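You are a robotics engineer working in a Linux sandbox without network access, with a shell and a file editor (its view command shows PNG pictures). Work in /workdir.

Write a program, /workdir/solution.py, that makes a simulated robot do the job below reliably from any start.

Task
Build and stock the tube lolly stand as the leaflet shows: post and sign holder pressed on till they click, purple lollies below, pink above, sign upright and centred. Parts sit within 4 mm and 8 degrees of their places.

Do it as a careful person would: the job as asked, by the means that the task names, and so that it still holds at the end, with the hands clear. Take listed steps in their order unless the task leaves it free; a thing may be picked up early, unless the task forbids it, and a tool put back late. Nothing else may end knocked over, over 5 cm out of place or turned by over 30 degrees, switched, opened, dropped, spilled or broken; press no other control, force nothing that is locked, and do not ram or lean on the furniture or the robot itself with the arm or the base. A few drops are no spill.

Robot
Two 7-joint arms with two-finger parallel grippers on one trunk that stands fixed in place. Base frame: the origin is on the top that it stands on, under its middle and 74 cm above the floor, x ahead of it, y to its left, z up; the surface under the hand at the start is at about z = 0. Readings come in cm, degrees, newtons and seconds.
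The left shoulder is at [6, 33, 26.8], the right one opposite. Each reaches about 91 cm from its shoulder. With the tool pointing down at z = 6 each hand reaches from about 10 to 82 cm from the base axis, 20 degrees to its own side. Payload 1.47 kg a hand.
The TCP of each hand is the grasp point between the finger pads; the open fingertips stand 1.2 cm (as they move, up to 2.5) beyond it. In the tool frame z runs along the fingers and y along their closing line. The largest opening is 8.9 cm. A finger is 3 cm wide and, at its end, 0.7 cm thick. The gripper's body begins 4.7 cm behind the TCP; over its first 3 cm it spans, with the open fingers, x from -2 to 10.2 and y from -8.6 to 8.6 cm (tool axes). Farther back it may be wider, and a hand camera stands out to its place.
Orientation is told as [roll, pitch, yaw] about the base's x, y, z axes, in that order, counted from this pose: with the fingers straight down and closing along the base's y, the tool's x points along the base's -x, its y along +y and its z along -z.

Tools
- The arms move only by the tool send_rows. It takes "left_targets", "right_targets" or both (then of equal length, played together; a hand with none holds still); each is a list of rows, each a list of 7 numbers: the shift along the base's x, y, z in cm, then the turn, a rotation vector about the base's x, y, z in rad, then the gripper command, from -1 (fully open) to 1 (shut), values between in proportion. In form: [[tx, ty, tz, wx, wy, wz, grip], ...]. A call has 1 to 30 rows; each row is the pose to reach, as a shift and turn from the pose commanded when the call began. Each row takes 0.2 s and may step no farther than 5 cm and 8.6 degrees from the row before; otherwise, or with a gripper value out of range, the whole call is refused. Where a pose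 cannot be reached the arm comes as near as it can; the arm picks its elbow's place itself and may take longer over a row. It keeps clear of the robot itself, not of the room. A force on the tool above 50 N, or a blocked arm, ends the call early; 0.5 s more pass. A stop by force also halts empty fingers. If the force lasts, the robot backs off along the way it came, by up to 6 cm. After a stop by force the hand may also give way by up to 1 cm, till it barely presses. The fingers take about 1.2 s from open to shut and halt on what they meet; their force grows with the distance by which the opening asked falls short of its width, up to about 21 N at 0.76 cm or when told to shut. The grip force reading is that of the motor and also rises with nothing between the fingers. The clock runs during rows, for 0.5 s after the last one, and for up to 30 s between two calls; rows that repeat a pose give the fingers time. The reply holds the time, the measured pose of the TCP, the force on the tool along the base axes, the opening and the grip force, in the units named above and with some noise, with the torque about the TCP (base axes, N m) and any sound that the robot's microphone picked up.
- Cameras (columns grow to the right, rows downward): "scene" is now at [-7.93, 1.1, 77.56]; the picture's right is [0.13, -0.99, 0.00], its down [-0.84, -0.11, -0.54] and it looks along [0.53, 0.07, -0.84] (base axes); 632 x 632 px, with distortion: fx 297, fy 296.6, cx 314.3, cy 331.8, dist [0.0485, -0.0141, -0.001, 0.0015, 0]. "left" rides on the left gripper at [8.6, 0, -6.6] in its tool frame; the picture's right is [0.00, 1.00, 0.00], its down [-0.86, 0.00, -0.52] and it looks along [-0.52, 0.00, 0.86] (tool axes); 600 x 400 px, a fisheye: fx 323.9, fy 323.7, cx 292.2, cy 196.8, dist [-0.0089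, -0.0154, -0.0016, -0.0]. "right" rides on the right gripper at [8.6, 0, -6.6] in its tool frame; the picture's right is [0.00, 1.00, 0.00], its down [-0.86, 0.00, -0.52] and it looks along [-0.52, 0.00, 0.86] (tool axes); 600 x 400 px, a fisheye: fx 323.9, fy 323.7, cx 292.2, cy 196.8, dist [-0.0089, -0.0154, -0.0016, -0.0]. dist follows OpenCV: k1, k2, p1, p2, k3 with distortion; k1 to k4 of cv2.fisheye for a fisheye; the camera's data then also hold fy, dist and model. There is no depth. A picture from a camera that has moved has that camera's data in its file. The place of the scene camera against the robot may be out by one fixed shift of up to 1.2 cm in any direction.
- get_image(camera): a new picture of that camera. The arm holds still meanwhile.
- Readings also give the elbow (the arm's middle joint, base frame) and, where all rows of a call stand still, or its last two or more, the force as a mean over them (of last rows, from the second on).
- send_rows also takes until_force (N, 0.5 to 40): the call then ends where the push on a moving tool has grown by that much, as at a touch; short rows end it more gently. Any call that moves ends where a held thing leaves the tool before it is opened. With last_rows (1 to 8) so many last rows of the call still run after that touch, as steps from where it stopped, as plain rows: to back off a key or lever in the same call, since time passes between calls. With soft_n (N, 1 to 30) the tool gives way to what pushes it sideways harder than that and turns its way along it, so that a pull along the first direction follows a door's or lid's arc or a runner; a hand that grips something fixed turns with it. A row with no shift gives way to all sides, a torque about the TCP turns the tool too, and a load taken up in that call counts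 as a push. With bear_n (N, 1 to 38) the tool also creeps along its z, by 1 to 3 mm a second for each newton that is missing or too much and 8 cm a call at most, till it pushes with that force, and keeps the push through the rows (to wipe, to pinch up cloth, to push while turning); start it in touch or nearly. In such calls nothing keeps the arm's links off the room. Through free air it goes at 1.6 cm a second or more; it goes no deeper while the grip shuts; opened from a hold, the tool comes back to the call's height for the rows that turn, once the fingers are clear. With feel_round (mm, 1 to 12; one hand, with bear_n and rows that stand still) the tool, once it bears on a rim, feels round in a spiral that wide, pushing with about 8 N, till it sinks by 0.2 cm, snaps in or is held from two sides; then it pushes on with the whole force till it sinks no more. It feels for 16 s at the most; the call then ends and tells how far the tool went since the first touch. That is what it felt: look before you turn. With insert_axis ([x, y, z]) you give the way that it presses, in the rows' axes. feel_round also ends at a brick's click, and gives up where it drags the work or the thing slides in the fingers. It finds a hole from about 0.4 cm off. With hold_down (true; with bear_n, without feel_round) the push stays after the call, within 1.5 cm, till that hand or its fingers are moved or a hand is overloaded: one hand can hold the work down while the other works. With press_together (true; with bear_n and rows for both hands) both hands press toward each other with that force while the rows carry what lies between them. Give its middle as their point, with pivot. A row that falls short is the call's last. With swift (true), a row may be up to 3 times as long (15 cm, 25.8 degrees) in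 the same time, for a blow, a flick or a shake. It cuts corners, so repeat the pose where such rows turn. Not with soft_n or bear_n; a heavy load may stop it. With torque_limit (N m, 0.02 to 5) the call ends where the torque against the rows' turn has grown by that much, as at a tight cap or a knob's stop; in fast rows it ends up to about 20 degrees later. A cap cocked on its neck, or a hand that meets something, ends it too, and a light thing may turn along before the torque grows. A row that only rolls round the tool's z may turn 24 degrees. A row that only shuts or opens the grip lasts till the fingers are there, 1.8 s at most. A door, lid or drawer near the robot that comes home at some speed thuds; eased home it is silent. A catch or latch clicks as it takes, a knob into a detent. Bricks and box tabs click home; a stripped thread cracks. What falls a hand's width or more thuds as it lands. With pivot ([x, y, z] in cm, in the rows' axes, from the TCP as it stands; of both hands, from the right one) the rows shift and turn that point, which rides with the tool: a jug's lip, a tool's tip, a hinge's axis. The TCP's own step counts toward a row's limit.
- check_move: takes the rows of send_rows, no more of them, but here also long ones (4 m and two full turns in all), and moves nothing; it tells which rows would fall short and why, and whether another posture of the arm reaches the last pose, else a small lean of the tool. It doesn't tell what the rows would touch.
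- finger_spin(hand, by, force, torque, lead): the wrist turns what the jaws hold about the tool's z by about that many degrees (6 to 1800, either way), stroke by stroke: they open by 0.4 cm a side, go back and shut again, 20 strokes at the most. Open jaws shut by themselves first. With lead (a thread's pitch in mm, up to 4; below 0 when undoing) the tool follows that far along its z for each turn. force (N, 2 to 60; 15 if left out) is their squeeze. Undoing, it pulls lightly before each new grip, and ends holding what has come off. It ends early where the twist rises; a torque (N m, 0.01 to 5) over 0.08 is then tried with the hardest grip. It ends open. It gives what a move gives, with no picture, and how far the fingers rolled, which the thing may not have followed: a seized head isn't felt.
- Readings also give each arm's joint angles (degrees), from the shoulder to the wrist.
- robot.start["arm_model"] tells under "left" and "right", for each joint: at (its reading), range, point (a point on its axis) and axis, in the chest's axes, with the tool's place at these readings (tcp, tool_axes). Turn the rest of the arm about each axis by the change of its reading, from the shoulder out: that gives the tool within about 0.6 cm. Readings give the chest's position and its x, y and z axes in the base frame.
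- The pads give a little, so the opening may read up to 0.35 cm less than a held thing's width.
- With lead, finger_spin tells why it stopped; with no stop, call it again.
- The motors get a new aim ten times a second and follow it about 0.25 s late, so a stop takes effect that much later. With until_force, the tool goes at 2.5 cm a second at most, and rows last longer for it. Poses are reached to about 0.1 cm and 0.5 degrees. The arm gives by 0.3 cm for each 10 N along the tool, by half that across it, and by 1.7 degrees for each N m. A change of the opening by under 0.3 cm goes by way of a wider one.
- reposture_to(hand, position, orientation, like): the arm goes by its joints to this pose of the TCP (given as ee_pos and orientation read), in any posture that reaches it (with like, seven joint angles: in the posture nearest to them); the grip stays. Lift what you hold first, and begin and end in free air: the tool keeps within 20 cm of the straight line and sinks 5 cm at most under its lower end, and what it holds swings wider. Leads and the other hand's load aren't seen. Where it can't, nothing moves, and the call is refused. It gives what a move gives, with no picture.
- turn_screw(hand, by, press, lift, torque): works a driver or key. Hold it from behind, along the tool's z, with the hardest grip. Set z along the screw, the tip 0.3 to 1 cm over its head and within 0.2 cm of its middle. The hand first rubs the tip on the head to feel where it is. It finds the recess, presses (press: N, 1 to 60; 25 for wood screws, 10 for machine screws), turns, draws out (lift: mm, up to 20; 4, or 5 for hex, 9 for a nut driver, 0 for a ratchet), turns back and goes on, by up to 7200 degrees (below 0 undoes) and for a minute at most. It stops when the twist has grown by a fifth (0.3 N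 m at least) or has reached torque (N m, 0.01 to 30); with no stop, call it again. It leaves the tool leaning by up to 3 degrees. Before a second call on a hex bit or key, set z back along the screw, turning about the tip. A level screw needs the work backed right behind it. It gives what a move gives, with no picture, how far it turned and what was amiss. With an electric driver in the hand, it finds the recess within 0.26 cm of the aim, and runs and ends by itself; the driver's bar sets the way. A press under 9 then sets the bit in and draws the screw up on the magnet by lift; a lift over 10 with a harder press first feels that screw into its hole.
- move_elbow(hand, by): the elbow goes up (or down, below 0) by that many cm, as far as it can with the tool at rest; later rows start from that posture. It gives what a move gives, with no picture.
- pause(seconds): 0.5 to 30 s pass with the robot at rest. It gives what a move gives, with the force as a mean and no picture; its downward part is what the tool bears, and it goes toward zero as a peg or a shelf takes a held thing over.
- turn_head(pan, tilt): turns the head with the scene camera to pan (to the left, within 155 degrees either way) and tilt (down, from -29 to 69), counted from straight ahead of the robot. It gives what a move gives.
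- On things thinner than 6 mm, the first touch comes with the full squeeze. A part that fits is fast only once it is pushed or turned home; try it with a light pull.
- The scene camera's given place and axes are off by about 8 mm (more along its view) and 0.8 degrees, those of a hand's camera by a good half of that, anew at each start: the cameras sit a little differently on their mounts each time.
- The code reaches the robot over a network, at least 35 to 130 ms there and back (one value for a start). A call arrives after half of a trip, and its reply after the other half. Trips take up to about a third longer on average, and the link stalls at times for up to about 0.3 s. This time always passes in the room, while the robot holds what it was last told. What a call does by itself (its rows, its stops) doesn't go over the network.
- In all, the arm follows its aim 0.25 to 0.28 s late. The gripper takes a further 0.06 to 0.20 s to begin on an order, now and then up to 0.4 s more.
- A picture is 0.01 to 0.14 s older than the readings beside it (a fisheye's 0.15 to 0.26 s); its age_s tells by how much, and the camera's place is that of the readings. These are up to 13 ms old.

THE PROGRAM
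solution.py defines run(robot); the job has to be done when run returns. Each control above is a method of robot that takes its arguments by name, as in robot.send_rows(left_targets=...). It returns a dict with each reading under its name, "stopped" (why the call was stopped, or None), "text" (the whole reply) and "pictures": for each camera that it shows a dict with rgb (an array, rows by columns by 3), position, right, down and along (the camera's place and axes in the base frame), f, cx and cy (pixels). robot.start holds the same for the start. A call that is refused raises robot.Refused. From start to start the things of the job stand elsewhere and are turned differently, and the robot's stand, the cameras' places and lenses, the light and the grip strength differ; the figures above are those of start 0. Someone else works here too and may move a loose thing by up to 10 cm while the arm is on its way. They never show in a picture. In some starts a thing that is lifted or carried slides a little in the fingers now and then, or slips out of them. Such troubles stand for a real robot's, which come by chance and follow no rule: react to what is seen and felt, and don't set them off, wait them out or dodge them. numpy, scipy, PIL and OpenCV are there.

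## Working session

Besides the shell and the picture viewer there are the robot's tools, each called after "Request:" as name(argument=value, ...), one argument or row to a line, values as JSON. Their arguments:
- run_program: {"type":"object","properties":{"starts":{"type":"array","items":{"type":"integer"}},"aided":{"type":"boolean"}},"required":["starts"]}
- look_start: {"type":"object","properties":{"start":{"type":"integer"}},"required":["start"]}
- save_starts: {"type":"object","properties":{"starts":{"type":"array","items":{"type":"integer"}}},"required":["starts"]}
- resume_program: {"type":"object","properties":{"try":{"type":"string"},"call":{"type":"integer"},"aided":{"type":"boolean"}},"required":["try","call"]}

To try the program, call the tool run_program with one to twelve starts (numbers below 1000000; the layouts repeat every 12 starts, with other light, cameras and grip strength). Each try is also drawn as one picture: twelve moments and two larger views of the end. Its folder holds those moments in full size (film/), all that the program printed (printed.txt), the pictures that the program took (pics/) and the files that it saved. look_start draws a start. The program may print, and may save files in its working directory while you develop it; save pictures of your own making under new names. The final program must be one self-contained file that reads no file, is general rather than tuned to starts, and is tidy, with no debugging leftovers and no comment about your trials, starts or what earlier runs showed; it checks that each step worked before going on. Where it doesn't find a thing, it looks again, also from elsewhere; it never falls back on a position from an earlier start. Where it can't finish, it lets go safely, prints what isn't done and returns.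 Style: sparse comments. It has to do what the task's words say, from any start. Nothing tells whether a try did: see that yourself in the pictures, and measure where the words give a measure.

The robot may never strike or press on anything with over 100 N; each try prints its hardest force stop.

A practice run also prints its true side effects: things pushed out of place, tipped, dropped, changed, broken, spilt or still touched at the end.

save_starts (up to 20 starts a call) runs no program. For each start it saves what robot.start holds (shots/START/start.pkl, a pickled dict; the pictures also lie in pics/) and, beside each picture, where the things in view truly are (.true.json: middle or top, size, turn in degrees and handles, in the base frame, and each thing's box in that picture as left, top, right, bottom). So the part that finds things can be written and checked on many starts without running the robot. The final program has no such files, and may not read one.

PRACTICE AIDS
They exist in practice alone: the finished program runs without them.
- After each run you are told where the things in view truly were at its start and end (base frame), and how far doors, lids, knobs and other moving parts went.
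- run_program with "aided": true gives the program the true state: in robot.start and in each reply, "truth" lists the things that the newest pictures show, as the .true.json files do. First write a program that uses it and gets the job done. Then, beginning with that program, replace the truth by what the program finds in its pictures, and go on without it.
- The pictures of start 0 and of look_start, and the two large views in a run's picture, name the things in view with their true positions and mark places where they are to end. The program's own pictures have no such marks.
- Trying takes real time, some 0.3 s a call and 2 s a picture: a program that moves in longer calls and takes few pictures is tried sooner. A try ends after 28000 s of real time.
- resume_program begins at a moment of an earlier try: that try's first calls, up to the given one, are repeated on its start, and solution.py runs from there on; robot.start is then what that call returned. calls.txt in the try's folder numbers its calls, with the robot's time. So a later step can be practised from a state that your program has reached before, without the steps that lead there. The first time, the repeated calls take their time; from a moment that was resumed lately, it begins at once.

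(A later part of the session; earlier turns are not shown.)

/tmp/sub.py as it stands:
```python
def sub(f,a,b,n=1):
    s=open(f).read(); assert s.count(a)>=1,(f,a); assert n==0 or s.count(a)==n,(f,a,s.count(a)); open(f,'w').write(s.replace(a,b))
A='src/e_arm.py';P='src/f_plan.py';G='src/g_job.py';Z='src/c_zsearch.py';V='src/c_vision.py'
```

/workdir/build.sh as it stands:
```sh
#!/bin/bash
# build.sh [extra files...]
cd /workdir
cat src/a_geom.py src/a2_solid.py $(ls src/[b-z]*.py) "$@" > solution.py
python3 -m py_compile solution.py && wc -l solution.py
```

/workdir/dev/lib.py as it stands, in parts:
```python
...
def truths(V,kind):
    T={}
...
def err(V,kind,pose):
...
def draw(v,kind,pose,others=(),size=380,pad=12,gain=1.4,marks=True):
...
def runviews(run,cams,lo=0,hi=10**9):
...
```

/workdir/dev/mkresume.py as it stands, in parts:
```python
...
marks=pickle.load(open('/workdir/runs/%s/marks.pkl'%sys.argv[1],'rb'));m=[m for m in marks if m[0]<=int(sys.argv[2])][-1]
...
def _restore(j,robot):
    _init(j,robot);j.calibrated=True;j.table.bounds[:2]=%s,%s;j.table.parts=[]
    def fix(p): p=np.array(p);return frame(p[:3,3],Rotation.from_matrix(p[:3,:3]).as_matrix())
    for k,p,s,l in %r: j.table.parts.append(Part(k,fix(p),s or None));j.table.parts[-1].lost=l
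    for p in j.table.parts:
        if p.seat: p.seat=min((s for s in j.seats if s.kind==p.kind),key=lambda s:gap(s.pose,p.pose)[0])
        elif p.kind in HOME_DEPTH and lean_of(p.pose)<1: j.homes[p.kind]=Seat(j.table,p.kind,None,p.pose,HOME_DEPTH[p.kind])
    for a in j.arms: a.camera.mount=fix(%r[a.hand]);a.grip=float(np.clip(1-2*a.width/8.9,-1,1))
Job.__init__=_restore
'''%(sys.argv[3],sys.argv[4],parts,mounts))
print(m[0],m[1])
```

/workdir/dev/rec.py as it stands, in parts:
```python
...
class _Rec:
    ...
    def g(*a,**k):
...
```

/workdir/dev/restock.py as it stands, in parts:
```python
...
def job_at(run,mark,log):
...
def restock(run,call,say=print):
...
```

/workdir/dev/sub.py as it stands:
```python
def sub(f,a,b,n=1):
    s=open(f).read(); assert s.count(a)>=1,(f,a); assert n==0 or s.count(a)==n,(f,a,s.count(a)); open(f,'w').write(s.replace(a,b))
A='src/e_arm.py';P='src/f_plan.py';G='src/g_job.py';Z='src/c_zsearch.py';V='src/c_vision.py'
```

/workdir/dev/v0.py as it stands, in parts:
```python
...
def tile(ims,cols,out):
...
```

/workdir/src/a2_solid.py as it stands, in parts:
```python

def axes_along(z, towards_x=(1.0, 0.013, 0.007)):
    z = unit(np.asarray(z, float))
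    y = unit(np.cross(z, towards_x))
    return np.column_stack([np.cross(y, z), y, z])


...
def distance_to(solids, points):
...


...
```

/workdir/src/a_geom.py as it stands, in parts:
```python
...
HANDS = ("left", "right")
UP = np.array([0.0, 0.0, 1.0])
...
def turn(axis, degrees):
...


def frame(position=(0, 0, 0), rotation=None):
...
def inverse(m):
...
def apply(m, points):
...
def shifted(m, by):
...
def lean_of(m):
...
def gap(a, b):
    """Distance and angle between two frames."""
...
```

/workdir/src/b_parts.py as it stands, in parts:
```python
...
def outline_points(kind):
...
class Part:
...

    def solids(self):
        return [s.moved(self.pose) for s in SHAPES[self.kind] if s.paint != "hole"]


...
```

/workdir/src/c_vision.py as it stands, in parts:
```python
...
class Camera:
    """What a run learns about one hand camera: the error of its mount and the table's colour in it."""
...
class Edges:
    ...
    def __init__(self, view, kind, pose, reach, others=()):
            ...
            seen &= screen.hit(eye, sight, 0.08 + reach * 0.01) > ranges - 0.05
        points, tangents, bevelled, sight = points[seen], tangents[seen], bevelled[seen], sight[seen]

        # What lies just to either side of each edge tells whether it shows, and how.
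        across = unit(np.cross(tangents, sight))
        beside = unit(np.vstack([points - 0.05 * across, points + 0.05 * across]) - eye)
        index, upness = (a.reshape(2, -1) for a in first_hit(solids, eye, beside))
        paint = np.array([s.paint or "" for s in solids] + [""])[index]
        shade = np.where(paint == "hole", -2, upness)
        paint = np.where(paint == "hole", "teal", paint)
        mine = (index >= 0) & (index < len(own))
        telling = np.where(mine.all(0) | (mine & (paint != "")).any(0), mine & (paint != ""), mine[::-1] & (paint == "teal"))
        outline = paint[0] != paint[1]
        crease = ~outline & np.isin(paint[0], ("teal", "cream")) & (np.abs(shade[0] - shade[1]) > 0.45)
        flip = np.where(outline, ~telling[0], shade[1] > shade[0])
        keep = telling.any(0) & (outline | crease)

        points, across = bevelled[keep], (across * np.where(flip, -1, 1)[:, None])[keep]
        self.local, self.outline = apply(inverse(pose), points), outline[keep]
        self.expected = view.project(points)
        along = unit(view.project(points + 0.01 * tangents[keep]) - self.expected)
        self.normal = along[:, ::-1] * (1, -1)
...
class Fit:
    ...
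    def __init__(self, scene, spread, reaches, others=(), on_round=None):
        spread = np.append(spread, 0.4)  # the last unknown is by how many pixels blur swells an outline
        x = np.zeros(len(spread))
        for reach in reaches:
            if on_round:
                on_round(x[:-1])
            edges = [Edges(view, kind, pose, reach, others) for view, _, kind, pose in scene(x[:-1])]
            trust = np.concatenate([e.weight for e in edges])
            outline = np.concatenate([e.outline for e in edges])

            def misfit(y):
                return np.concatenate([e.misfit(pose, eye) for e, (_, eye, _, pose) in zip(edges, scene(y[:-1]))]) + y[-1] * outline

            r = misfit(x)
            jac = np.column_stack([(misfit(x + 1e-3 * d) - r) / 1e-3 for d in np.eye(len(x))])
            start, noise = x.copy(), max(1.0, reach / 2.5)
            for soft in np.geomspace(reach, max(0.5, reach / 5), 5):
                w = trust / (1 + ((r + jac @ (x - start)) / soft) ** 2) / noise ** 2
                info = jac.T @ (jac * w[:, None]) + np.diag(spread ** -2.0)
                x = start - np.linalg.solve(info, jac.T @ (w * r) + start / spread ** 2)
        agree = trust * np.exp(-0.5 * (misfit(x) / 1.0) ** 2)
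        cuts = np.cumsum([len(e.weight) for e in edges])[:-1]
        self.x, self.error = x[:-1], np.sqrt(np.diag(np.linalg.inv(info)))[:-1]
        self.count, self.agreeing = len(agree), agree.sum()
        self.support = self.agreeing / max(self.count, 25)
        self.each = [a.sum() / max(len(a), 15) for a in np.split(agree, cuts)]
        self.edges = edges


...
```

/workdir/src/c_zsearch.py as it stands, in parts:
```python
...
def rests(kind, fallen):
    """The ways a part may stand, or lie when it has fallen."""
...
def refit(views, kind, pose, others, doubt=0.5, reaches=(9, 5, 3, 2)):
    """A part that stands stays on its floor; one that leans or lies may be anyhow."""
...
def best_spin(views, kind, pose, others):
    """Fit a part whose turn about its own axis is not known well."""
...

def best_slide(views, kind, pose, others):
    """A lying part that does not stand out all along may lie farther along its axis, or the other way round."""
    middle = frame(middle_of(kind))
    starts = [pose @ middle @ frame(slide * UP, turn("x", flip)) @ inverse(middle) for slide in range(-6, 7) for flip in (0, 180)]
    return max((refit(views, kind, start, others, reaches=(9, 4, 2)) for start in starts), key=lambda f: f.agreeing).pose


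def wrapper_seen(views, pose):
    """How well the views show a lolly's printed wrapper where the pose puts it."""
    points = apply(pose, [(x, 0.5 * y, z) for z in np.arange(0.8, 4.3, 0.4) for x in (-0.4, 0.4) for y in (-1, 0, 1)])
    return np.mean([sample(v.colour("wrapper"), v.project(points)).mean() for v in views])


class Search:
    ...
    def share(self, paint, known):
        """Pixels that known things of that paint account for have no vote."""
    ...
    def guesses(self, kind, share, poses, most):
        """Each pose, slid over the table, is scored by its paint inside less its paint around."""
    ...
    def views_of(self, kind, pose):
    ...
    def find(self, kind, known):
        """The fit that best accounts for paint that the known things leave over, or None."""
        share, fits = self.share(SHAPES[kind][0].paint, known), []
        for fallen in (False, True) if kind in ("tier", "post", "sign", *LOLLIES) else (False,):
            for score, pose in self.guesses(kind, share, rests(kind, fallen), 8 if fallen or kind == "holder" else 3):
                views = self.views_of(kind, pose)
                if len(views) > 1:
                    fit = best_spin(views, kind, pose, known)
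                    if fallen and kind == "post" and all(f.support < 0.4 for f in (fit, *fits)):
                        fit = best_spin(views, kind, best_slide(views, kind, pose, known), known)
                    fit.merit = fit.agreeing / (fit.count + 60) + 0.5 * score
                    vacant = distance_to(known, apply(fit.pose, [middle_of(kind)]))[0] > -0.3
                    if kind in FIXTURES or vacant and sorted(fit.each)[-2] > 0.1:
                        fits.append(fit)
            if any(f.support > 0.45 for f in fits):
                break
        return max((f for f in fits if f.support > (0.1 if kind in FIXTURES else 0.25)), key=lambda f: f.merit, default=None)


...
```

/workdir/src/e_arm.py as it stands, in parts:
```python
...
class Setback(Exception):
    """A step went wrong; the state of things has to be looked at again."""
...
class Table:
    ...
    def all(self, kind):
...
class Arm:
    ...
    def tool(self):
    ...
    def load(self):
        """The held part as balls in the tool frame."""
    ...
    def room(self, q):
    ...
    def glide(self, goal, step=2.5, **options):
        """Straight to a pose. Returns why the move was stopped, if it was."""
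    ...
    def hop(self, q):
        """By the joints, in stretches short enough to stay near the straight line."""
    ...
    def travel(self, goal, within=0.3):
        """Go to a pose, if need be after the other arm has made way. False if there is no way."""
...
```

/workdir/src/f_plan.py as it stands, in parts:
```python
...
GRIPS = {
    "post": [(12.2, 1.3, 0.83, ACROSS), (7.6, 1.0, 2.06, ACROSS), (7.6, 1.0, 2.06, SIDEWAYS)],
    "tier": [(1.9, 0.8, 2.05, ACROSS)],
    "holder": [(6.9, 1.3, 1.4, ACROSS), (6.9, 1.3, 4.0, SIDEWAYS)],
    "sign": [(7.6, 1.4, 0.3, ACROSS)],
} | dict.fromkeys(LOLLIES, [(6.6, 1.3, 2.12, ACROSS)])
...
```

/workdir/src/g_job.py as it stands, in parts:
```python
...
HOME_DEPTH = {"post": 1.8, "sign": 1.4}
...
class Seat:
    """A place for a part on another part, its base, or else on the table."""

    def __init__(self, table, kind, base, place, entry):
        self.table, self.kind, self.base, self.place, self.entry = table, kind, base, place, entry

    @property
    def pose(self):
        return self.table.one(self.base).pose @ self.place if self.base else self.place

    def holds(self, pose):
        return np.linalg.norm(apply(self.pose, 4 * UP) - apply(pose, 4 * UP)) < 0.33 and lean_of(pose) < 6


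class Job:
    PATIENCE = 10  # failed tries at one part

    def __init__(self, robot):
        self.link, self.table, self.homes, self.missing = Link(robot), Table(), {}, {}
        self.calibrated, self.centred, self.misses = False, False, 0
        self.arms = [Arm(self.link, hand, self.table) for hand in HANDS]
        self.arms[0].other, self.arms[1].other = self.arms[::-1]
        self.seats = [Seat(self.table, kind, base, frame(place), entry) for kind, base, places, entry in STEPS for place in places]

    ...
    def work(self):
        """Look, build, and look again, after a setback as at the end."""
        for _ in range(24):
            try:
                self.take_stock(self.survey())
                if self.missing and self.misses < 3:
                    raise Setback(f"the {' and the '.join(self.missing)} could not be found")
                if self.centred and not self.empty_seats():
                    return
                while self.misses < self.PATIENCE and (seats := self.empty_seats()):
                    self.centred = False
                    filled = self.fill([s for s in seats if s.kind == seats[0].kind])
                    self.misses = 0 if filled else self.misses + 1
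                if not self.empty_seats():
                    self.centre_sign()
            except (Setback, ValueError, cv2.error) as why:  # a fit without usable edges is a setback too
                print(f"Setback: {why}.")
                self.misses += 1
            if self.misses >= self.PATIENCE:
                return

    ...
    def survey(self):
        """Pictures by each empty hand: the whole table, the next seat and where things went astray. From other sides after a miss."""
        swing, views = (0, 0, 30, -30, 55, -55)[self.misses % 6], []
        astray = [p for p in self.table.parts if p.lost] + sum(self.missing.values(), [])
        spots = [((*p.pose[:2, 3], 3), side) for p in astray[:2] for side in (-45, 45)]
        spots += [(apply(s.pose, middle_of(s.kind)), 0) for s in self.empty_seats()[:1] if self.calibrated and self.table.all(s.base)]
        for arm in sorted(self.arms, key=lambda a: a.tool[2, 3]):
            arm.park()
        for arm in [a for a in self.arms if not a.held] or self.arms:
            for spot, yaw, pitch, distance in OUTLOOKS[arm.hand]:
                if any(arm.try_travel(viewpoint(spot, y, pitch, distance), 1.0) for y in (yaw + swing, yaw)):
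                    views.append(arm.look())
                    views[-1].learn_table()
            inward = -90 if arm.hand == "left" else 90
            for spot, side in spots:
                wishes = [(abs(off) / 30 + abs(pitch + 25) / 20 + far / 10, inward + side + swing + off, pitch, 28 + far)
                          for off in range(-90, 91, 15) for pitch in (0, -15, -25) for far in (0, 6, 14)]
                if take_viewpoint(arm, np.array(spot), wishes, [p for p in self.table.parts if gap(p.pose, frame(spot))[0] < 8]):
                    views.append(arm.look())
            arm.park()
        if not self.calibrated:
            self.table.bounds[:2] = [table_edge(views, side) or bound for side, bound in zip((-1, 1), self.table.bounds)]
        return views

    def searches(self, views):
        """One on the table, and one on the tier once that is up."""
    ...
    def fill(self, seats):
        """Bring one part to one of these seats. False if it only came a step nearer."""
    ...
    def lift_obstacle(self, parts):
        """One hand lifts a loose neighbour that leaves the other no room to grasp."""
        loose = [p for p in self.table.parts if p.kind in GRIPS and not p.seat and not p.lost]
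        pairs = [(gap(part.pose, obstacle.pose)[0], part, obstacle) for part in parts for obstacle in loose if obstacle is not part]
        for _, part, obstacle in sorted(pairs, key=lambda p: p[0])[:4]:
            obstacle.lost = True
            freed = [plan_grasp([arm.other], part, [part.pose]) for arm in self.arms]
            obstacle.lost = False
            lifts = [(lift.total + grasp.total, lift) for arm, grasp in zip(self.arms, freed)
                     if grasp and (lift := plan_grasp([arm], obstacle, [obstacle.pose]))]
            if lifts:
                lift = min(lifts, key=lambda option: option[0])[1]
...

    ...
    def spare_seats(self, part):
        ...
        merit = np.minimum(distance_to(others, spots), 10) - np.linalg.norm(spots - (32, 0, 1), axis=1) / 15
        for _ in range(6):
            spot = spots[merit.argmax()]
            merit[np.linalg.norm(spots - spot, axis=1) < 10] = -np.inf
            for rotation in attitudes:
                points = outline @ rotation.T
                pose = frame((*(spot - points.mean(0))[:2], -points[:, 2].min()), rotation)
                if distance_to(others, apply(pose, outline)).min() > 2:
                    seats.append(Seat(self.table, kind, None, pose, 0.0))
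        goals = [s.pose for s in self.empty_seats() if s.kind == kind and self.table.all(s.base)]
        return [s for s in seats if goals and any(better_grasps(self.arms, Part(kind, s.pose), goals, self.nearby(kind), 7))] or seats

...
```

```bash
cd /workdir && python3 - <<'E'
exec(open('dev/sub.py').read())
sub(G,'''        """One hand lifts a loose neighbour that leaves the other no room to grasp."""
        loose = [p for p in self.table.parts if p.kind in GRIPS and not p.seat and not p.lost]
        pairs = [(gap(part.pose, obstacle.pose)[0], part, obstacle) for part in parts for obstacle in loose if obstacle is not part]
''','''        """One hand lifts a neighbour that leaves the other no room to grasp."""
        topmost = "pink" if any(tier.seat for tier in self.table.all("tier")) else "purple"
        free = [p for p in self.table.parts if p.kind in GRIPS and not p.lost and (not p.seat or p.kind == topmost)]
        pairs = [(np.linalg.norm(part.middle - other.middle), part, other) for part in parts for other in free if other is not part]
''')
sub('src/b_parts.py','''    def solids(self):
        return [s.moved''','''    @property
    def middle(self):
        return apply(self.pose, outline_points(self.kind).mean(0))

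    def solids(self):
        return [s.moved''')
sub(G,'''                    filled = self.fill([s for s in seats if s.kind == seats[0].kind])
                    self.misses = 0 if filled else self.misses + 1
''','''                    if not self.fill([s for s in seats if s.kind == seats[0].kind]):
                        self.misses += 1
                    elif len(seats) <= fewest:
                        self.misses, fewest = 0, len(seats) - 1
''')
sub(G,'''        for _ in range(24):
            try:
                self.take_stock''','''        fewest = len(self.seats)
        for _ in range(24):
            try:
                self.take_stock''')
sub(G,"spots = [((*p.pose[:2, 3], 3), side)","spots = [((*p.middle[:2], 3), side)")
sub('src/a_geom.py','\n\n\n\ndef axes_along','\n\n\ndef axes_along')
sub(V,'''        self.x, self.error = x[:-1], np.sqrt(np.diag(np.linalg.inv(info)))[:-1]
        self.count, self.agreeing = len(agree), agree.sum()
''','''        self.x, self.count, self.agreeing = x[:-1], len(agree), agree.sum()
''')
sub(V,'''        self.edges = edges
''','')
sub(A,'''        for _ in range(6):
            if self.travel(self.rest, 1.0):
                break
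            if self.trail and self.room(np.linspace(self.joints, self.trail[-1], 40)).min() > 0:
                self.hop(self.trail.pop())
            elif self.tool[2, 3] < 32:
                self.glide(shifted(self.tool, 6 * UP), until_force=6)
        else:
            raise Setback(f"there is no free way for the {self.hand} arm")
''','''        tries = 0
        while not self.travel(self.rest, 1.0):
            way_back = self.trail and self.room(np.linspace(self.joints, self.trail[-1], 40)).min() > 0
            if (tries := tries + 1) > 5 or not way_back and self.tool[2, 3] > 32:
                raise Setback(f"there is no free way for the {self.hand} arm")
            if way_back:
                self.hop(self.trail.pop())
            else:
                self.glide(shifted(self.tool, 6 * UP), until_force=6)
''')
E
grep -n "\.error\|\.edges\b" src/*.py | grep -v "edges(" ; python3 dev/mkresume.py 043_start107 219 -51.5 67.5; sed -i "s/^    for a in j.arms: a.camera.mount/    j.homes['post']=Seat(j.table,'post',None,np.array(HOMEPOSE),1.8)\n&/" /tmp/res.py; python3 - <<'E'
import pickle
m=pickle.load(open('/workdir/runs/043_start107/marks.pkl','rb'))[0]
open('/tmp/res.py','a').write('HOMEPOSE=%r\n'%[p for k,p,s,l in m[2] if k=='post'][0].tolist())
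E
cat dev/lim.py; ./build.sh /tmp/res.py dev/rec.py dev/lim.py; sed -n 218,221p runs/043_start107/calls.txt | cut -c1-120
```

```text
src/c_vision.py:215:        self.x, self.error = x[:-1], np.sqrt(np.diag(np.linalg.inv(info)))[:-1]
src/c_vision.py:219:        self.edges = edges
src/g_job.py:68:            except (Setback, ValueError, cv2.error) as why:  # a fit without usable edges is a setback too
219 stock
_LIMIT=1000
2082 solution.py
218 426.0 s get_image
219 428.9 s reposture_to
220 435.8 s reposture_to
221 436.2 s get_imageTraceback (most recent call last):
  File "<stdin>", line 31, in <module>
  File "<string>", line 2, in sub
AssertionError: ('src/a_geom.py', '\n\n\n\ndef axes_along')
```

```bash
cd /workdir && python3 - <<'E'
exec(open('dev/sub.py').read())
import glob,re
sub(V,'''        self.x, self.error = x[:-1], np.sqrt(np.diag(np.linalg.inv(info)))[:-1]
        self.count, self.agreeing = len(agree), agree.sum()
''','''        self.x, self.count, self.agreeing = x[:-1], len(agree), agree.sum()
''')
sub(V,'''        self.edges = edges
''','')
sub(A,'''        for _ in range(6):
            if self.travel(self.rest, 1.0):
                break
            if self.trail and self.room(np.linspace(self.joints, self.trail[-1], 40)).min() > 0:
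                self.hop(self.trail.pop())
            elif self.tool[2, 3] < 32:
                self.glide(shifted(self.tool, 6 * UP), until_force=6)
        else:
            raise Setback(f"there is no free way for the {self.hand} arm")
''','''        tries = 0
        while not self.travel(self.rest, 1.0):
            way_back = self.trail and self.room(np.linspace(self.joints, self.trail[-1], 40)).min() > 0
            if (tries := tries + 1) > 5 or not way_back and self.tool[2, 3] > 32:
                raise Setback(f"there is no free way for the {self.hand} arm")
            if way_back:
                self.hop(self.trail.pop())
            else:
                self.glide(shifted(self.tool, 6 * UP), until_force=6)
''')
for f in glob.glob('src/*.py'):
    s=open(f).read().strip('\n')+'\n'
    open(f,'w').write(s if 'a_geom' in f else '\n\n'+s)
E
./build.sh /tmp/res.py dev/rec.py dev/lim.py; grep -c -Pzo '\n\n\n\n' solution.py
```

```text
2080 solution.py
0
```

Request:
resume_program(
  try="043_start107",
  call=219,
  aided=true,
)

```text
start 107: the program ran to its end; ended at 1284 s after 318 calls; force stops 0; side effects: none; picture: runs/044_start107/film.png
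truly, at the start (base frame, cm): weighted stand foot middle [35.3, 7.7, 1.9], turned -81.0 degrees; upper tier middle [14.6, 21.5, 1.2], turned 3.0 degrees; stand sign middle [23.2, -9.7, 5.1], turned -93.0 degrees; purple tube lolly middle [21.5, 40.1, 4.0], turned -33.0 degrees; purple tube lolly middle [34.6, 49.5, 4.0], turned -44.0 degrees; purple tube lolly middle [44.2, 20.9, 4.0], turned -128.0 degrees; purple tube lolly middle [33.1, 27.9, 4.0], turned -94.0 degrees; pink tube lolly middle [41.4, -16.4, 4.0], turned 129.0 degrees; pink tube lolly middle [41.4, -31.5, 4.4], turned -46.0 degrees; pink tube lolly middle [29.7, -10.7, 4.0], turned 81.0 degrees; leaflet middle [59.7, -1.0, 13.3], turned -94.0 degrees; sign rest middle [23.2, -9.7, 1.0], turned -93.0 degrees; strawberry lolly tray middle [36.4, -27.9, 1.1], turned -98.0 degrees; grape lolly tray middle [33.0, 39.0, 1.1], turned -90.0 degrees; parts block middle [16.6, 5.6, 1.3], turned -84.0 degrees; gumball refill box middle [57.0, 79.0, 5.0], turned -98.0 degrees
truly, at the end (base frame, cm): weighted stand foot middle [35.3, 7.7, 1.9], turned -81.0 degrees; upper tier middle [14.6, 21.5, 1.2], turned 3.0 degrees; stand sign middle [23.2, -9.8, 5.1], turned -92.0 degrees; purple tube lolly middle [36.3, 1.1, 5.8], turned -99.0 degrees; purple tube lolly middle [28.8, 6.6, 5.8], turned 175.0 degrees; purple tube lolly middle [41.9, 8.7, 5.8], turned -135.0 degrees; purple tube lolly middle [34.4, 14.2, 5.8], turned -131.0 degrees; pink tube lolly middle [41.4, -16.4, 4.0], turned 129.0 degrees; pink tube lolly middle [41.4, -31.5, 4.4], turned -46.0 degrees; pink tube lolly middle [14.6, -19.5, 4.0], turned -55.0 degrees; pink tube lolly middle [29.7, -10.7, 4.0], turned 81.0 degrees; stand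 post middle [32.0, 23.9, 1.3], turned -90.0 degrees; sign holder middle [13.2, -10.4, 3.9], turned 172.0 degrees; strawberry lolly tray middle [36.4, -27.9, 1.1], turned -98.0 degrees; grape lolly tray middle [33.0, 39.0, 1.1], turned -90.0 degrees
Setback: the post part is not where it was.
Setback: no way was found to grasp the post part.
Setback: the post part is not where it was.
Not done: post, tier, holder, pink, pink, pink, pink, sign, centring the sign
calls 319, real 654 s, cpu 331 s
```

```bash
cd /workdir && cut -c1-170 runs/044_start107/dev.txt
```

```text
  34 STOCK 15 views; edges [-51.5  67.5  66. ] 
  34       post  [30.89  1.05  0.91] lean 81 err[ 0.27 -1.98 -1.01 18.   -8.26]
  34       missing [] empty 8
  34 SHOVE False post [30.89  1.05  0.91] -> [30.89  1.05  0.91]
  34 PICK purple left [41.88  8.72  1.8 ] lean 0 cost 0.1 pitch 0
  41    hover err[ 0.06  0.05 -0.    0.    0.  ] sup [0.83] n 123
  44    picked True w 2.12
  46 PICK post right [30.89  1.05  0.91] lean 81 cost 11.6 pitch 60
  54    picked False w 2.87
  61    base foot err[ 0.06  0.01  0.   -0.18  0.  ] sup [0.5  0.52] n830 moved 0.00 0.0
  61    hold  err[ 0.03 -0.09  0.1   0.   -0.34] sup [0.84 0.75] n150 tip moved [ 0.05  0.08 -0.09] swing -0.5
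  66    push True off [0.04 0.   0.08] F [-1.3 -2.2  4.7]
  70    placed True seat err[-0.02 -0.08  0.    0.    0.  ] sup [0.73 0.75] n173
  70 PICK post left [30.98  1.51  0.84] lean 79 cost 5.1 pitch 60
  82    picked False w 2.41
  82 SHOVE False post [30.75  2.01  0.99] -> [30.75  2.01  0.99]
  82 PICK purple left [41.88  8.72  1.8 ] lean 0 cost 0.1 pitch 0
  90    hover err[ 0.02 -0.07 -0.    0.    0.  ] sup [0.82] n 123
  93    picked True w 2.14
  95 PICK post right [30.75  2.01  0.99] lean 81 cost 9.1 pitch 60
 101   ! pick the post part is not where it was
 127 STOCK 9 views; edges [-51.5  67.5  66. ] 
 127       post  [25.24 64.11  3.93] lean 104 err[-15.21  66.    -0.9  -62.32  14.67]
 127       missing [] empty 9
 132    base foot err[ 0.06  0.01  0.   -0.18  0.  ] sup [0.49 0.51] n899 moved 0.00 0.0
 132    hold  err[-0.02  0.03  0.06  0.    0.59] sup [0.85 0.6 ] n134 tip moved [-0.07  0.02 -0.03] swing -0.5
 135    push True off [ 0.04 -0.03  0.1 ] F [-0.8 -0.2 -0.4]
 139    placed True seat err[-0.02  0.02  0.    0.    0.  ] sup [0.71 0.81] n173
 139 SHOVE False post [25.24 64.11  3.93] -> [25.24 64.11  3.93]
 178 STOCK 15 views; edges [-51.5  67.5  66. ] 
 178       post  [30.55  3.18  4.94] lean 98 err[ 0.11 -1.04  0.76 -9.34  9.45]
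 178       tray  [32.94 38.65  0.  ] lean 0 err[-0.06 -0.35  0.   -0.05  0.  ]
 178       missing [] empty 8
 185 SHOVE True post [30.55  3.18  4.94] -> [29.85  3.14  4.94]
 192 SHOVE True post [29.85  3.14  4.94] -> [29.84  3.14  4.94]
 201 SHOVE True post [29.84  3.14  4.94] -> [29.68  3.13  4.94]
 212 SHOVE True post [29.68  3.13  4.94] -> [20.63  2.66  4.94]
 212 PICK post right [20.63  2.66  4.94] lean 98 cost 10.9 pitch 120
 223   ! pick the post part is not where it was
 275 STOCK 19 views; edges [-51.5  67.5  66. ] 
 275       post  [19.92 -1.81  1.2 ] lean 89 err[ 0.03 -0.01  0.01  0.13  0.15]
 275       tray  [32.94 38.65  0.  ] lean 0 err[-0.06 -0.35  0.   -0.05  0.  ]
 275       missing [] empty 8
 283 SHOVE True post [19.92 -1.81  1.2 ] -> [17.08 -0.92  1.2 ]
 283 PICK post left [17.08 -0.92  1.2 ] lean 89 cost 12.7 pitch 90
 299    hover err[-0.04  0.03 -0.05 -0.43 -0.01] sup [0.69 0.7  0.68] n 342
 302    picked True w 1.33
 302    placed False  err[-0.03  0.01  3.45 -0.12  0.1 ] sup [0.56 0.7  0.61] n323
 309    hold  err[ 0.05 -0.02  0.09 -0.07  0.04] sup [0.6  0.65] n188 tip moved [ 0.09 -0.01 -0.12] swing -0.3
 311    push True off [-0.06 -0.04  0.09] F [-0.3  0.1  1. ]
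 313    placed True  err[-0.09 -0.   -2.    0.    0.  ] sup [0.68 0.55] n185
```

```bash
cd /workdir && cat > /tmp/f107.py <<'E'
import sys;sys.argv=['x']
__name__='m'
exec(open('/workdir/dev/restock.py').read())
ims=[]
for run,call in (('044_start107',34),('044_start107',178),('043_start107',405)):
    marks=pickle.load(open('/workdir/runs/%s/marks.pkl'%run,'rb'));log=pickle.load(open('/workdir/runs/%s/log.pkl'%run,'rb'))
    m=[m for m in marks if m[0]==call][0];J=job_at(run,m,log);cams={h:Camera() for h in HANDS}
    for h in HANDS: cams[h].mount=m[3][h][0]
    V=runviews(run,cams,call-38,call)
    t=truths(V,'post')[-1];c=np.array(t['centre']);print(t)
    J.table.parts=[p for p in J.table.parts if p.kind!='post']
    S=J.searches(V)[0];known=J.table.solids();share=S.share('teal',known)
    vs=views_of(V,c,5)
    F=[refit(vs,'post',frame(c,turn('z',y)@turn('y',t['tilt']))@frame((0,0,-7.35)),known,.3,(5,3,2)) for y in range(0,360,6)]
    f=max(F,key=lambda f:f.support);f=best_spin(vs,'post',f.pose,known);print(' true fit',f.support,np.array(f.each),f.count,err(V,'post',f.pose),f.pose[:3,2],distance_to(known, apply(f.pose, outline_points('post'))).min())
    ims+=[draw(v,'post',f.pose,known) for v in vs[:4]]
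    for s,p in S.guesses('post',share,rests('post',True),8):
        vs=S.views_of('post',p);g=best_spin(vs,'post',best_slide(vs,'post',p,known),known)
        print('   %.2f'%s,apply(inverse(f.pose)@p,(0,0,7.35))-(0,0,7.35),'%.0f'%lean_of(inverse(f.pose)@p),'->','%.2f'%g.support,np.array(g.each),apply(inverse(f.pose)@g.pose,(0,0,7.35))-(0,0,7.35),distance_to(known, apply(g.pose, outline_points('post'))).min())
tile(ims[:8],4,'post_on_foot.png')
E
python3 /tmp/f107.py
```

```text
{'name': 'stand post', 'centre': [37.7, 4.6, 3.1], 'size': [2.7, 2.7, 14.7], 'yaw': -97.0, 'tilt': 89, 'foot_top_z': [1.2, 5.0]}
 true fit 0.4262860840928525 [0.44 0.34 0.51 0.48 0.33] 438 [-0.01 -0.36 -0.11  3.59  0.54] [ 1.   -0.08  0.01] -0.08802385160666759
   0.16 [-0.28  0.13  5.37] 26 -> 0.29 [0.32 0.1  0.37 0.42 0.28] [-1.42 -1.33  0.23] 0.8916495537993339
   0.14 [ 0.28 -0.66  4.31] 29 -> 0.34 [0.3  0.35 0.36 0.36 0.33] [ 1.38 -1.18  0.4 ] -0.8795866522014646
   0.13 [-0.12 -0.3   4.23] 36 -> 0.22 [0.35 0.04 0.28 0.28 0.13] [-0.6  -2.04  0.6 ] -0.49005836862719754
   0.13 [-0.43  0.51  6.47] 23 -> 0.22 [0.16 0.13 0.3  0.28 0.24] [-2.49 -0.15  0.37] 0.4180578788264907
   0.12 [ 1.03 -2.55  3.26] 139 -> 0.19 [0.21 0.09 0.18 0.2  0.28] [ 1.15 -3.05  0.98] -0.5565508077080311
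   0.12 [-0.62 -1.41  2.92] 150 -> 0.26 [0.41 0.1  0.3  0.33 0.15] [-0.9  -1.71  0.31] -0.4650704152439388
   0.12 [0.51 1.33 7.3 ] 115 -> 0.11 [0.07 0.   0.2  0.26 0.06] [-0.88  3.96  9.81] -0.02246561439532871
   0.12 [ 1.07 -0.09  5.85] 61 -> 0.14 [0.09 0.14 0.24 0.28 0.05] [-0.69  2.49  7.87] -0.562846418823912
{'name': 'stand post', 'centre': [37.7, 4.6, 3.1], 'size': [2.7, 2.7, 14.7], 'yaw': -97.0, 'tilt': 89, 'foot_top_z': [1.2, 5.0]}
 true fit 0.36333412875738325 [0.32 0.47 0.46 0.26 0.31] 419 [ 0.03 -0.23 -0.12  2.03 -0.34] [ 1.   -0.08  0.02] -0.13155835465925514
   0.19 [-0.33 -0.28  5.45] 24 -> 0.29 [0.25 0.24 0.33 0.33 0.28] [ 0.08 -1.79  0.18] 0.8420482719559468
   0.17 [-0.08 -0.19  5.26] 31 -> 0.35 [0.42 0.22 0.37 0.44 0.3 ] [ 1.07 -0.51  0.16] 0.24013205810936
   0.16 [ 0.65 -0.8   6.1 ] 134 -> 0.18 [0.11 0.18 0.24 0.18 0.23] [-1.89 -3.48  1.22] 0.46573540585902584
   0.16 [-1.68  0.48  6.84] 107 -> 0.09 [0.07 0.09 0.11 0.07 0.12] [-6.69 -1.46  7.24] 0.4583661665536294
   0.16 [ 0.44 -0.88  6.61] 150 -> 0.23 [0.17 0.18 0.24 0.29 0.32] [-0.62 -3.43  0.67] 0.8597491938063933
   0.15 [ 0.07 -0.09  6.96] 142 -> 0.17 [0.16 0.11 0.15 0.23 0.38] [-1.99 -2.69 10.63] -0.3598430929932406
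   0.15 [-0.8   0.99  6.91] 108 -> 0.07 [0.07 0.07 0.05 0.06 0.09] [-5.1  -1.96  7.99] 0.10240870868316776
   0.14 [0.32 1.22 5.14] 37 -> 0.14 [0.15 0.08 0.16 0.14 0.15] [-1.93 -0.27  8.64] -0.18455233335651444
{'name': 'stand post', 'centre': [37.7, 4.6, 3.1], 'size': [2.7, 2.7, 14.7], 'yaw': -97.0, 'tilt': 89, 'foot_top_z': [1.2, 5.0]}
 true fit 0.42880251561540444 [0.41 0.49 0.4  0.45 0.37] 408 [ 0.04  0.14  0.04 -0.75  0.01] [ 0.99 -0.13  0.02] 0.059611826180532956
   0.20 [0.36 0.17 5.39] 24 -> 0.15 [0.22 0.15 0.13 0.09 0.08] [-1.26  1.32  0.08] 0.4461989688642619
   0.18 [-1.16  0.49  3.43] 148 -> 0.20 [0.2  0.26 0.13 0.07 0.34] [-2.21  1.03  0.48] 0.09901268007720598
   0.16 [0.57 0.26 5.49] 28 -> 0.17 [0.14 0.1  0.25 0.17 0.23] [1.1  2.35 0.38] 0.5372462454416479
   0.15 [0.91 0.13 5.5 ] 33 -> 0.19 [0.23 0.21 0.19 0.21 0.13] [3.44 0.93 1.1 ] -0.682605229399331
   0.15 [0.14 0.07 5.68] 38 -> 0.18 [0.13 0.43 0.09 0.04 0.1 ] [-3.33  0.61  0.93] -0.5588162262242441
   0.15 [-0.11  0.95  2.59] 154 -> 0.16 [0.25 0.11 0.13 0.09 0.26] [-0.51  1.78  0.34] 0.22799473784796376
   0.15 [-2.28 -1.19  3.24] 145 -> 0.14 [0.15 0.16 0.11 0.15 0.12] [-2.83 -1.53  0.95] -0.8053209629641677
   0.14 [-0.9  -0.61  3.86] 31 -> 0.11 [0.07 0.16 0.11 0.05 0.13] [1.52 0.16 7.23] 0.07942281743221713
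```

View /workdir/pics/post_on_foot.png

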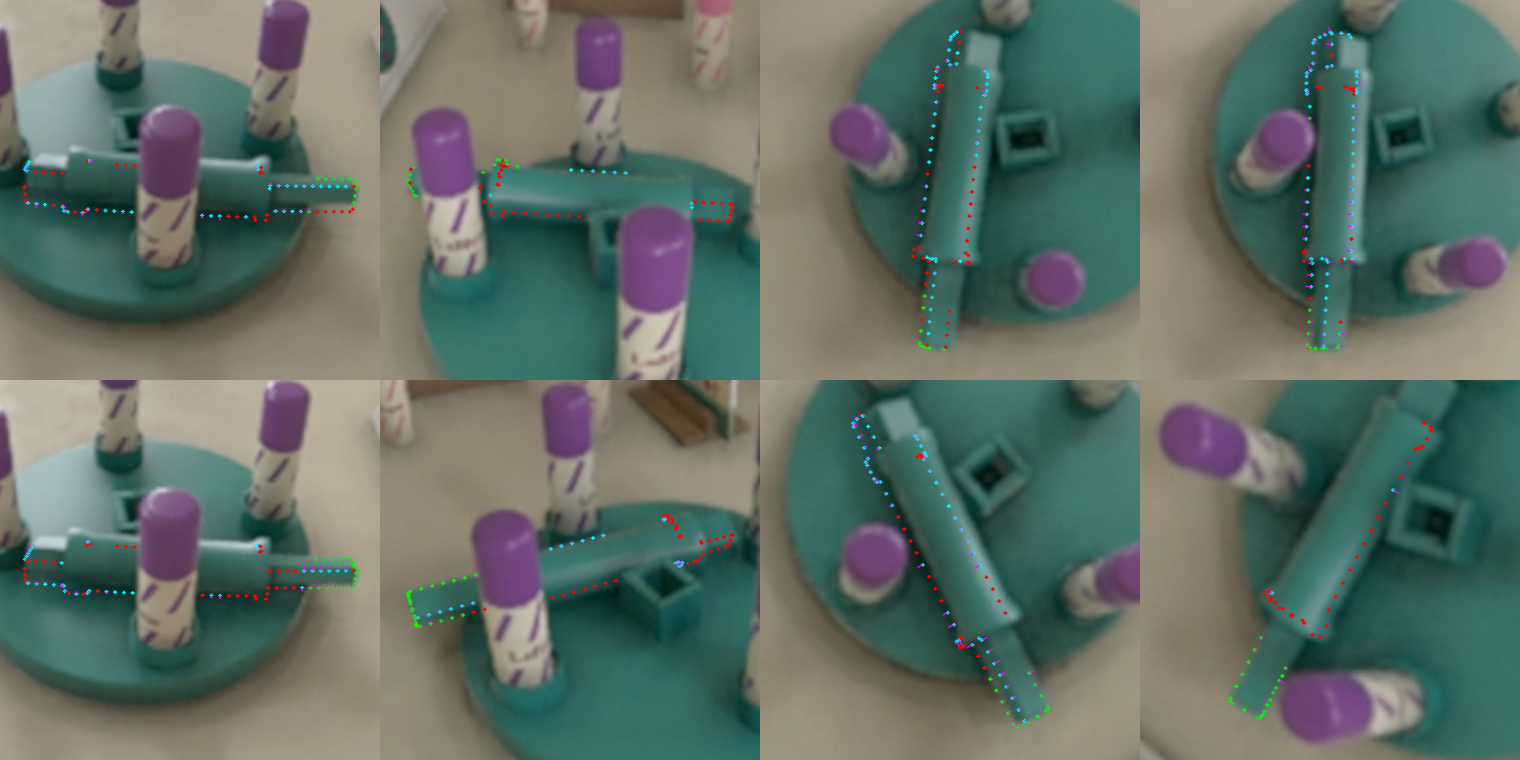

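```bash
cd /workdir && python3 - <<'E'
exec(open('dev/sub.py').read())
sub(V,'''        shade = np.where(paint == "hole", -2, upness)
        paint = np.where(paint == "hole", "teal", paint)
        mine = (index >= 0) & (index < len(own))
''','''        mine = (index >= 0) & (index < len(own))
        shade = np.where((paint == "hole") | ~mine & (lean_of(pose) > 60), -2, upness)  # a lying part shades what it lies on
        paint = np.where(paint == "hole", "teal", paint)
''')
E
python3 /tmp/f107.py | cut -c1-150
```

```text
{'name': 'stand post', 'centre': [37.7, 4.6, 3.1], 'size': [2.7, 2.7, 14.7], 'yaw': -97.0, 'tilt': 89, 'foot_top_z': [1.2, 5.0]}
 true fit 0.6745603888137115 [0.65 0.57 0.75 0.73 0.65] 531 [0.05 0.05 0.02 0.04 0.45] [ 0.99 -0.12  0.01] 0.046894090442370695
   0.16 [-0.03  0.07  5.35] 27 -> 0.21 [0.35 0.04 0.2  0.24 0.18] [-1.77  1.15  0.41] 0.8305810823746586
   0.14 [-0.8  -0.57  4.32] 31 -> 0.23 [0.2  0.3  0.24 0.26 0.17] [-1.56 -1.94  0.56] -0.897921268940498
   0.13 [-0.48 -0.14  4.23] 37 -> 0.25 [0.49 0.05 0.16 0.22 0.17] [-2.71  0.95  0.67] -0.3187822751581336
   0.13 [0.38 0.27 6.43] 23 -> 0.33 [0.17 0.08 0.55 0.34 0.54] [-0.79  1.93  0.35] 0.8441258521722064
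   0.12 [-2.65 -1.49  3.35] 137 -> 0.19 [0.19 0.09 0.18 0.25 0.23] [-2.95 -2.44  1.26] -0.6959658311637058
   0.12 [-1.67  0.24  2.96] 149 -> 0.25 [0.41 0.1  0.23 0.2  0.19] [-2.5   0.89  0.54] -0.21242194698941852
   0.12 [ 1.31 -0.59  7.25] 113 -> 0.07 [0.07 0.04 0.09 0.09 0.05] [-4.27 -2.36  4.64] 0.5492008604922773
   0.12 [-0.12 -1.28  5.85] 63 -> 0.15 [0.09 0.16 0.2  0.26 0.12] [2.44 1.15 7.53] -0.4756750997805348
{'name': 'stand post', 'centre': [37.7, 4.6, 3.1], 'size': [2.7, 2.7, 14.7], 'yaw': -97.0, 'tilt': 89, 'foot_top_z': [1.2, 5.0]}
 true fit 0.674168084538396 [0.6  0.6  0.76 0.71 0.71] 521 [0.04 0.05 0.04 0.1  0.42] [ 0.99 -0.12  0.01] 0.06929222339792607
   0.19 [0.28 0.2  5.44] 23 -> 0.57 [0.5  0.36 0.75 0.53 0.7 ] [-0.17  0.29 -0.02] 0.23896940157086977
   0.17 [0.03 0.08 5.27] 32 -> 0.25 [0.49 0.12 0.19 0.23 0.12] [-1.82  0.64  0.41] 0.501954737524287
   0.16 [-0.73  0.65  6.11] 136 -> 0.13 [0.05 0.21 0.1  0.19 0.11] [0.79 2.49 2.92] 0.7063598547240575
   0.16 [ 1.73 -0.39  6.81] 105 -> 0.09 [0.08 0.09 0.08 0.09 0.12] [4.87 1.1  7.33] 0.17103321907231184
   0.16 [-0.51  0.76  6.61] 151 -> 0.19 [0.11 0.11 0.22 0.2  0.32] [-0.26  3.15  0.67] 0.7926427057092064
   0.15 [-0.06  0.02  6.97] 140 -> 0.17 [0.16 0.11 0.14 0.2  0.37] [ 2.02  2.98 10.51] -0.05054302387098221
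   0.15 [ 0.91 -0.98  6.92] 105 -> 0.08 [0.06 0.05 0.1  0.13 0.1 ] [2.73 0.91 6.56] 0.0914468558674919
   0.14 [-0.23 -1.36  5.19] 40 -> 0.15 [0.16 0.08 0.18 0.18 0.16] [1.99 0.43 8.69] 0.0483712017964896
{'name': 'stand post', 'centre': [37.7, 4.6, 3.1], 'size': [2.7, 2.7, 14.7], 'yaw': -97.0, 'tilt': 89, 'foot_top_z': [1.2, 5.0]}
 true fit 0.45601428251324055 [0.45 0.38 0.43 0.56 0.45] 501 [ 0.01  0.05  0.08 -0.27  0.92] [ 0.99 -0.13  0.  ] 0.13455296315797394
   0.20 [0.35 0.34 5.4 ] 23 -> 0.26 [0.39 0.3  0.2  0.14 0.2 ] [-0.73  1.09  0.16] 0.8305580119311852
   0.18 [-1.19  0.24  3.43] 149 -> 0.15 [0.17 0.22 0.12 0.07 0.14] [-2.19  0.71  0.31] 0.09373050149465789
   0.16 [0.52 0.48 5.5 ] 27 -> 0.19 [0.13 0.09 0.36 0.23 0.12] [0.2  2.49 0.54] 0.8937156736895513
   0.15 [0.88 0.44 5.51] 33 -> 0.17 [0.18 0.17 0.2  0.21 0.11] [3.24 1.69 1.09] -0.8325448731544342
   0.15 [0.16 0.19 5.69] 38 -> 0.17 [0.16 0.31 0.11 0.07 0.15] [-3.16 -0.02  0.76] -0.2547688169249698
   0.15 [-0.28  0.95  2.59] 154 -> 0.17 [0.25 0.16 0.1  0.09 0.36] [-0.13  0.    3.75] 0.14716985103820457
   0.15 [-1.84 -1.67  3.25] 145 -> 0.11 [0.14 0.12 0.11 0.04 0.14] [1.02 0.2  7.68] -0.2056109276955067
   0.14 [-0.66 -0.75  3.87] 31 -> 0.18 [0.14 0.17 0.22 0.26 0.15] [-1.36 -2.07  0.59] -0.8527761225755206
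```

```bash
cd /workdir && python3 - <<'E'
exec(open('dev/sub.py').read())
s=open(Z).read();a=s.index('def best_slide');b=s.index('def wrapper_seen')
open(Z,'w').write(s[:a]+'''def best_slide(views, kind, pose, others):
    """Where only one end of a lying part stands out, it may lie farther along, the other way round, or swung about that end."""
    def swung(height, axis, degrees):
        return frame(height * UP, turn(axis, degrees)) @ frame(-height * UP)

    length = outline_points(kind)[:, 2].max()
    for moves in ([frame(slide * UP) @ swung(length / 2, "x", flip) for slide in range(-6, 7) for flip in (0, 180)],
                  *([swung(end, axis, by) for end in (0, length) for by in range(-28, 29, 7)] for axis in "xyx")):
        pose = max((refit(views, kind, pose @ move, others, reaches=(9, 4, 2)) for move in moves), key=lambda f: f.agreeing).pose
    return best_spin(views, kind, pose, others)


'''+s[b:])
sub(Z,'''                    if fallen and kind == "post" and all(f.support < 0.4 for f in (fit, *fits)):
                        fit = best_spin(views, kind, best_slide(views, kind, pose, known), known)
''','''                    if fallen and kind == "post" and all(f.support < 0.42 for f in (fit, *fits)):
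                        fit = slid if (slid := best_slide(views, kind, pose, known)).support > 0.38 else fit
''')
sub(G,'PATIENCE = 10 ','PATIENCE = 14 ')
E
sed -i "s/g=best_spin(vs,'post',best_slide(vs,'post',p,known),known)/g=best_slide(vs,'post',p,known)/" /tmp/f107.py; time python3 /tmp/f107.py | cut -c1-150
```

```text
{'name': 'stand post', 'centre': [37.7, 4.6, 3.1], 'size': [2.7, 2.7, 14.7], 'yaw': -97.0, 'tilt': 89, 'foot_top_z': [1.2, 5.0]}
 true fit 0.6745603888137115 [0.65 0.57 0.75 0.73 0.65] 531 [0.05 0.05 0.02 0.04 0.45] [ 0.99 -0.12  0.01] 0.046894090442370695
   0.16 [-0.03  0.07  5.35] 27 -> 0.67 [0.65 0.58 0.74 0.74 0.65] [0. 0. 0.] 0.047188002747400315
   0.14 [-0.8  -0.57  4.32] 31 -> 0.68 [0.65 0.57 0.74 0.74 0.66] [-0.  0.  0.] 0.04950862822591873
   0.13 [-0.48 -0.14  4.23] 37 -> 0.67 [0.65 0.57 0.74 0.73 0.65] [0. 0. 0.] 0.0480287558315482
   0.13 [0.38 0.27 6.43] 23 -> 0.67 [0.65 0.58 0.74 0.74 0.65] [-0.  0.  0.] 0.05015508472705554
   0.12 [-2.65 -1.49  3.35] 137 -> 0.68 [0.66 0.56 0.74 0.75 0.69] [-0.01  0.02 -0.  ] 0.06830668151011299
   0.12 [-1.67  0.24  2.96] 149 -> 0.67 [0.65 0.57 0.74 0.73 0.65] [0. 0. 0.] 0.04754484773223289
   0.12 [ 1.31 -0.59  7.25] 113 -> 0.15 [0.18 0.1  0.14 0.17 0.15] [-4.94  0.48  1.93] 0.7080353574735734
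   0.12 [-0.12 -1.28  5.85] 63 -> 0.14 [0.12 0.03 0.25 0.15 0.15] [0.61 3.72 5.51] -0.6833762091371558
{'name': 'stand post', 'centre': [37.7, 4.6, 3.1], 'size': [2.7, 2.7, 14.7], 'yaw': -97.0, 'tilt': 89, 'foot_top_z': [1.2, 5.0]}
 true fit 0.674168084538396 [0.6  0.6  0.76 0.71 0.71] 521 [0.04 0.05 0.04 0.1  0.42] [ 0.99 -0.12  0.01] 0.06929222339792607
   0.19 [0.28 0.2  5.44] 23 -> 0.67 [0.6  0.6  0.76 0.71 0.7 ] [ 0. -0. -0.] 0.06834960553212599
   0.17 [0.03 0.08 5.27] 32 -> 0.69 [0.63 0.61 0.77 0.77 0.69] [0.02 0.02 0.02] 0.07307708188496798
   0.16 [-0.73  0.65  6.11] 136 -> 0.69 [0.63 0.62 0.76 0.77 0.7 ] [0.01 0.01 0.03] 0.07342063230746643
   0.16 [ 1.73 -0.39  6.81] 105 -> 0.39 [0.31 0.38 0.44 0.45 0.4 ] [ 0.05 -0.17 -0.05] -0.08217222216899067
   0.16 [-0.51  0.76  6.61] 151 -> 0.40 [0.32 0.39 0.43 0.44 0.44] [ 0.05 -0.1  -0.04] -0.1148985821270403
   0.15 [-0.06  0.02  6.97] 140 -> 0.18 [0.17 0.12 0.14 0.25 0.35] [ 3.13  1.62 10.52] -0.053034691071873974
   0.15 [ 0.91 -0.98  6.92] 105 -> 0.18 [0.14 0.16 0.2  0.26 0.22] [ 3.44  1.36 10.35] -0.12959470689698807
   0.14 [-0.23 -1.36  5.19] 40 -> 0.16 [0.19 0.07 0.16 0.18 0.21] [1.78 1.14 8.59] -0.09269153411548899
{'name': 'stand post', 'centre': [37.7, 4.6, 3.1], 'size': [2.7, 2.7, 14.7], 'yaw': -97.0, 'tilt': 89, 'foot_top_z': [1.2, 5.0]}
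 true fit 0.45601428251324055 [0.45 0.38 0.43 0.56 0.45] 501 [ 0.01  0.05  0.08 -0.27  0.92] [ 0.99 -0.13  0.  ] 0.13455296315797394
   0.20 [0.35 0.34 5.4 ] 23 -> 0.46 [0.48 0.41 0.5  0.46 0.46] [0.01 0.01 0.01] 0.12039204347913957
   0.18 [-1.19  0.24  3.43] 149 -> 0.31 [0.28 0.33 0.31 0.44 0.25] [ 0.05 -0.07 -0.14] -0.08048153290283033
   0.16 [0.52 0.48 5.5 ] 27 -> 0.46 [0.45 0.38 0.54 0.43 0.45] [-0.01  0.   -0.  ] 0.14544814307551712
   0.15 [0.88 0.44 5.51] 33 -> 0.46 [0.48 0.4  0.5  0.46 0.47] [0.01 0.   0.01] 0.11586362107961878
   0.15 [0.16 0.19 5.69] 38 -> 0.49 [0.5  0.44 0.5  0.45 0.54] [ 0.02 -0.01  0.02] 0.10118778057612976
   0.15 [-0.28  0.95  2.59] 154 -> 0.45 [0.46 0.38 0.52 0.44 0.49] [-0.   -0.01 -0.01] 0.1438408422134526
   0.15 [-1.84 -1.67  3.25] 145 -> 0.26 [0.27 0.24 0.19 0.28 0.31] [ 0.19 -0.04  1.7 ] -0.2794205133535812
   0.14 [-0.66 -0.75  3.87] 31 -> 0.47 [0.47 0.39 0.51 0.46 0.52] [0.   0.   0.01] 0.11613695083609821
real	1m49.547s
user	1m50.317s
sys	0m0.339s
```

```bash
cd /workdir && python3 - <<'E'
exec(open('dev/sub.py').read())
f='dev/mkresume.py'
sub(f,"        elif p.kind in HOME_DEPTH and lean_of(p.pose)<1: j.homes[p.kind]=Seat(j.table,p.kind,None,p.pose,HOME_DEPTH[p.kind])\n","    for k,p in %r: j.homes[k]=Seat(j.table,k,None,fix(p),HOME_DEPTH[k])\n")
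sub(f,"parts,mounts))","parts,[(k,p.tolist()) for k,p,s,l in marks[0][2] if k in('post','sign') and p[2,2]>.999 and p[2,3]<1],mounts))")
E
python3 dev/mkresume.py 043_start107 219 -51.5 67.5; ./build.sh /tmp/res.py dev/rec.py dev/lim.py
```

```text
219 stock
2083 solution.py
```

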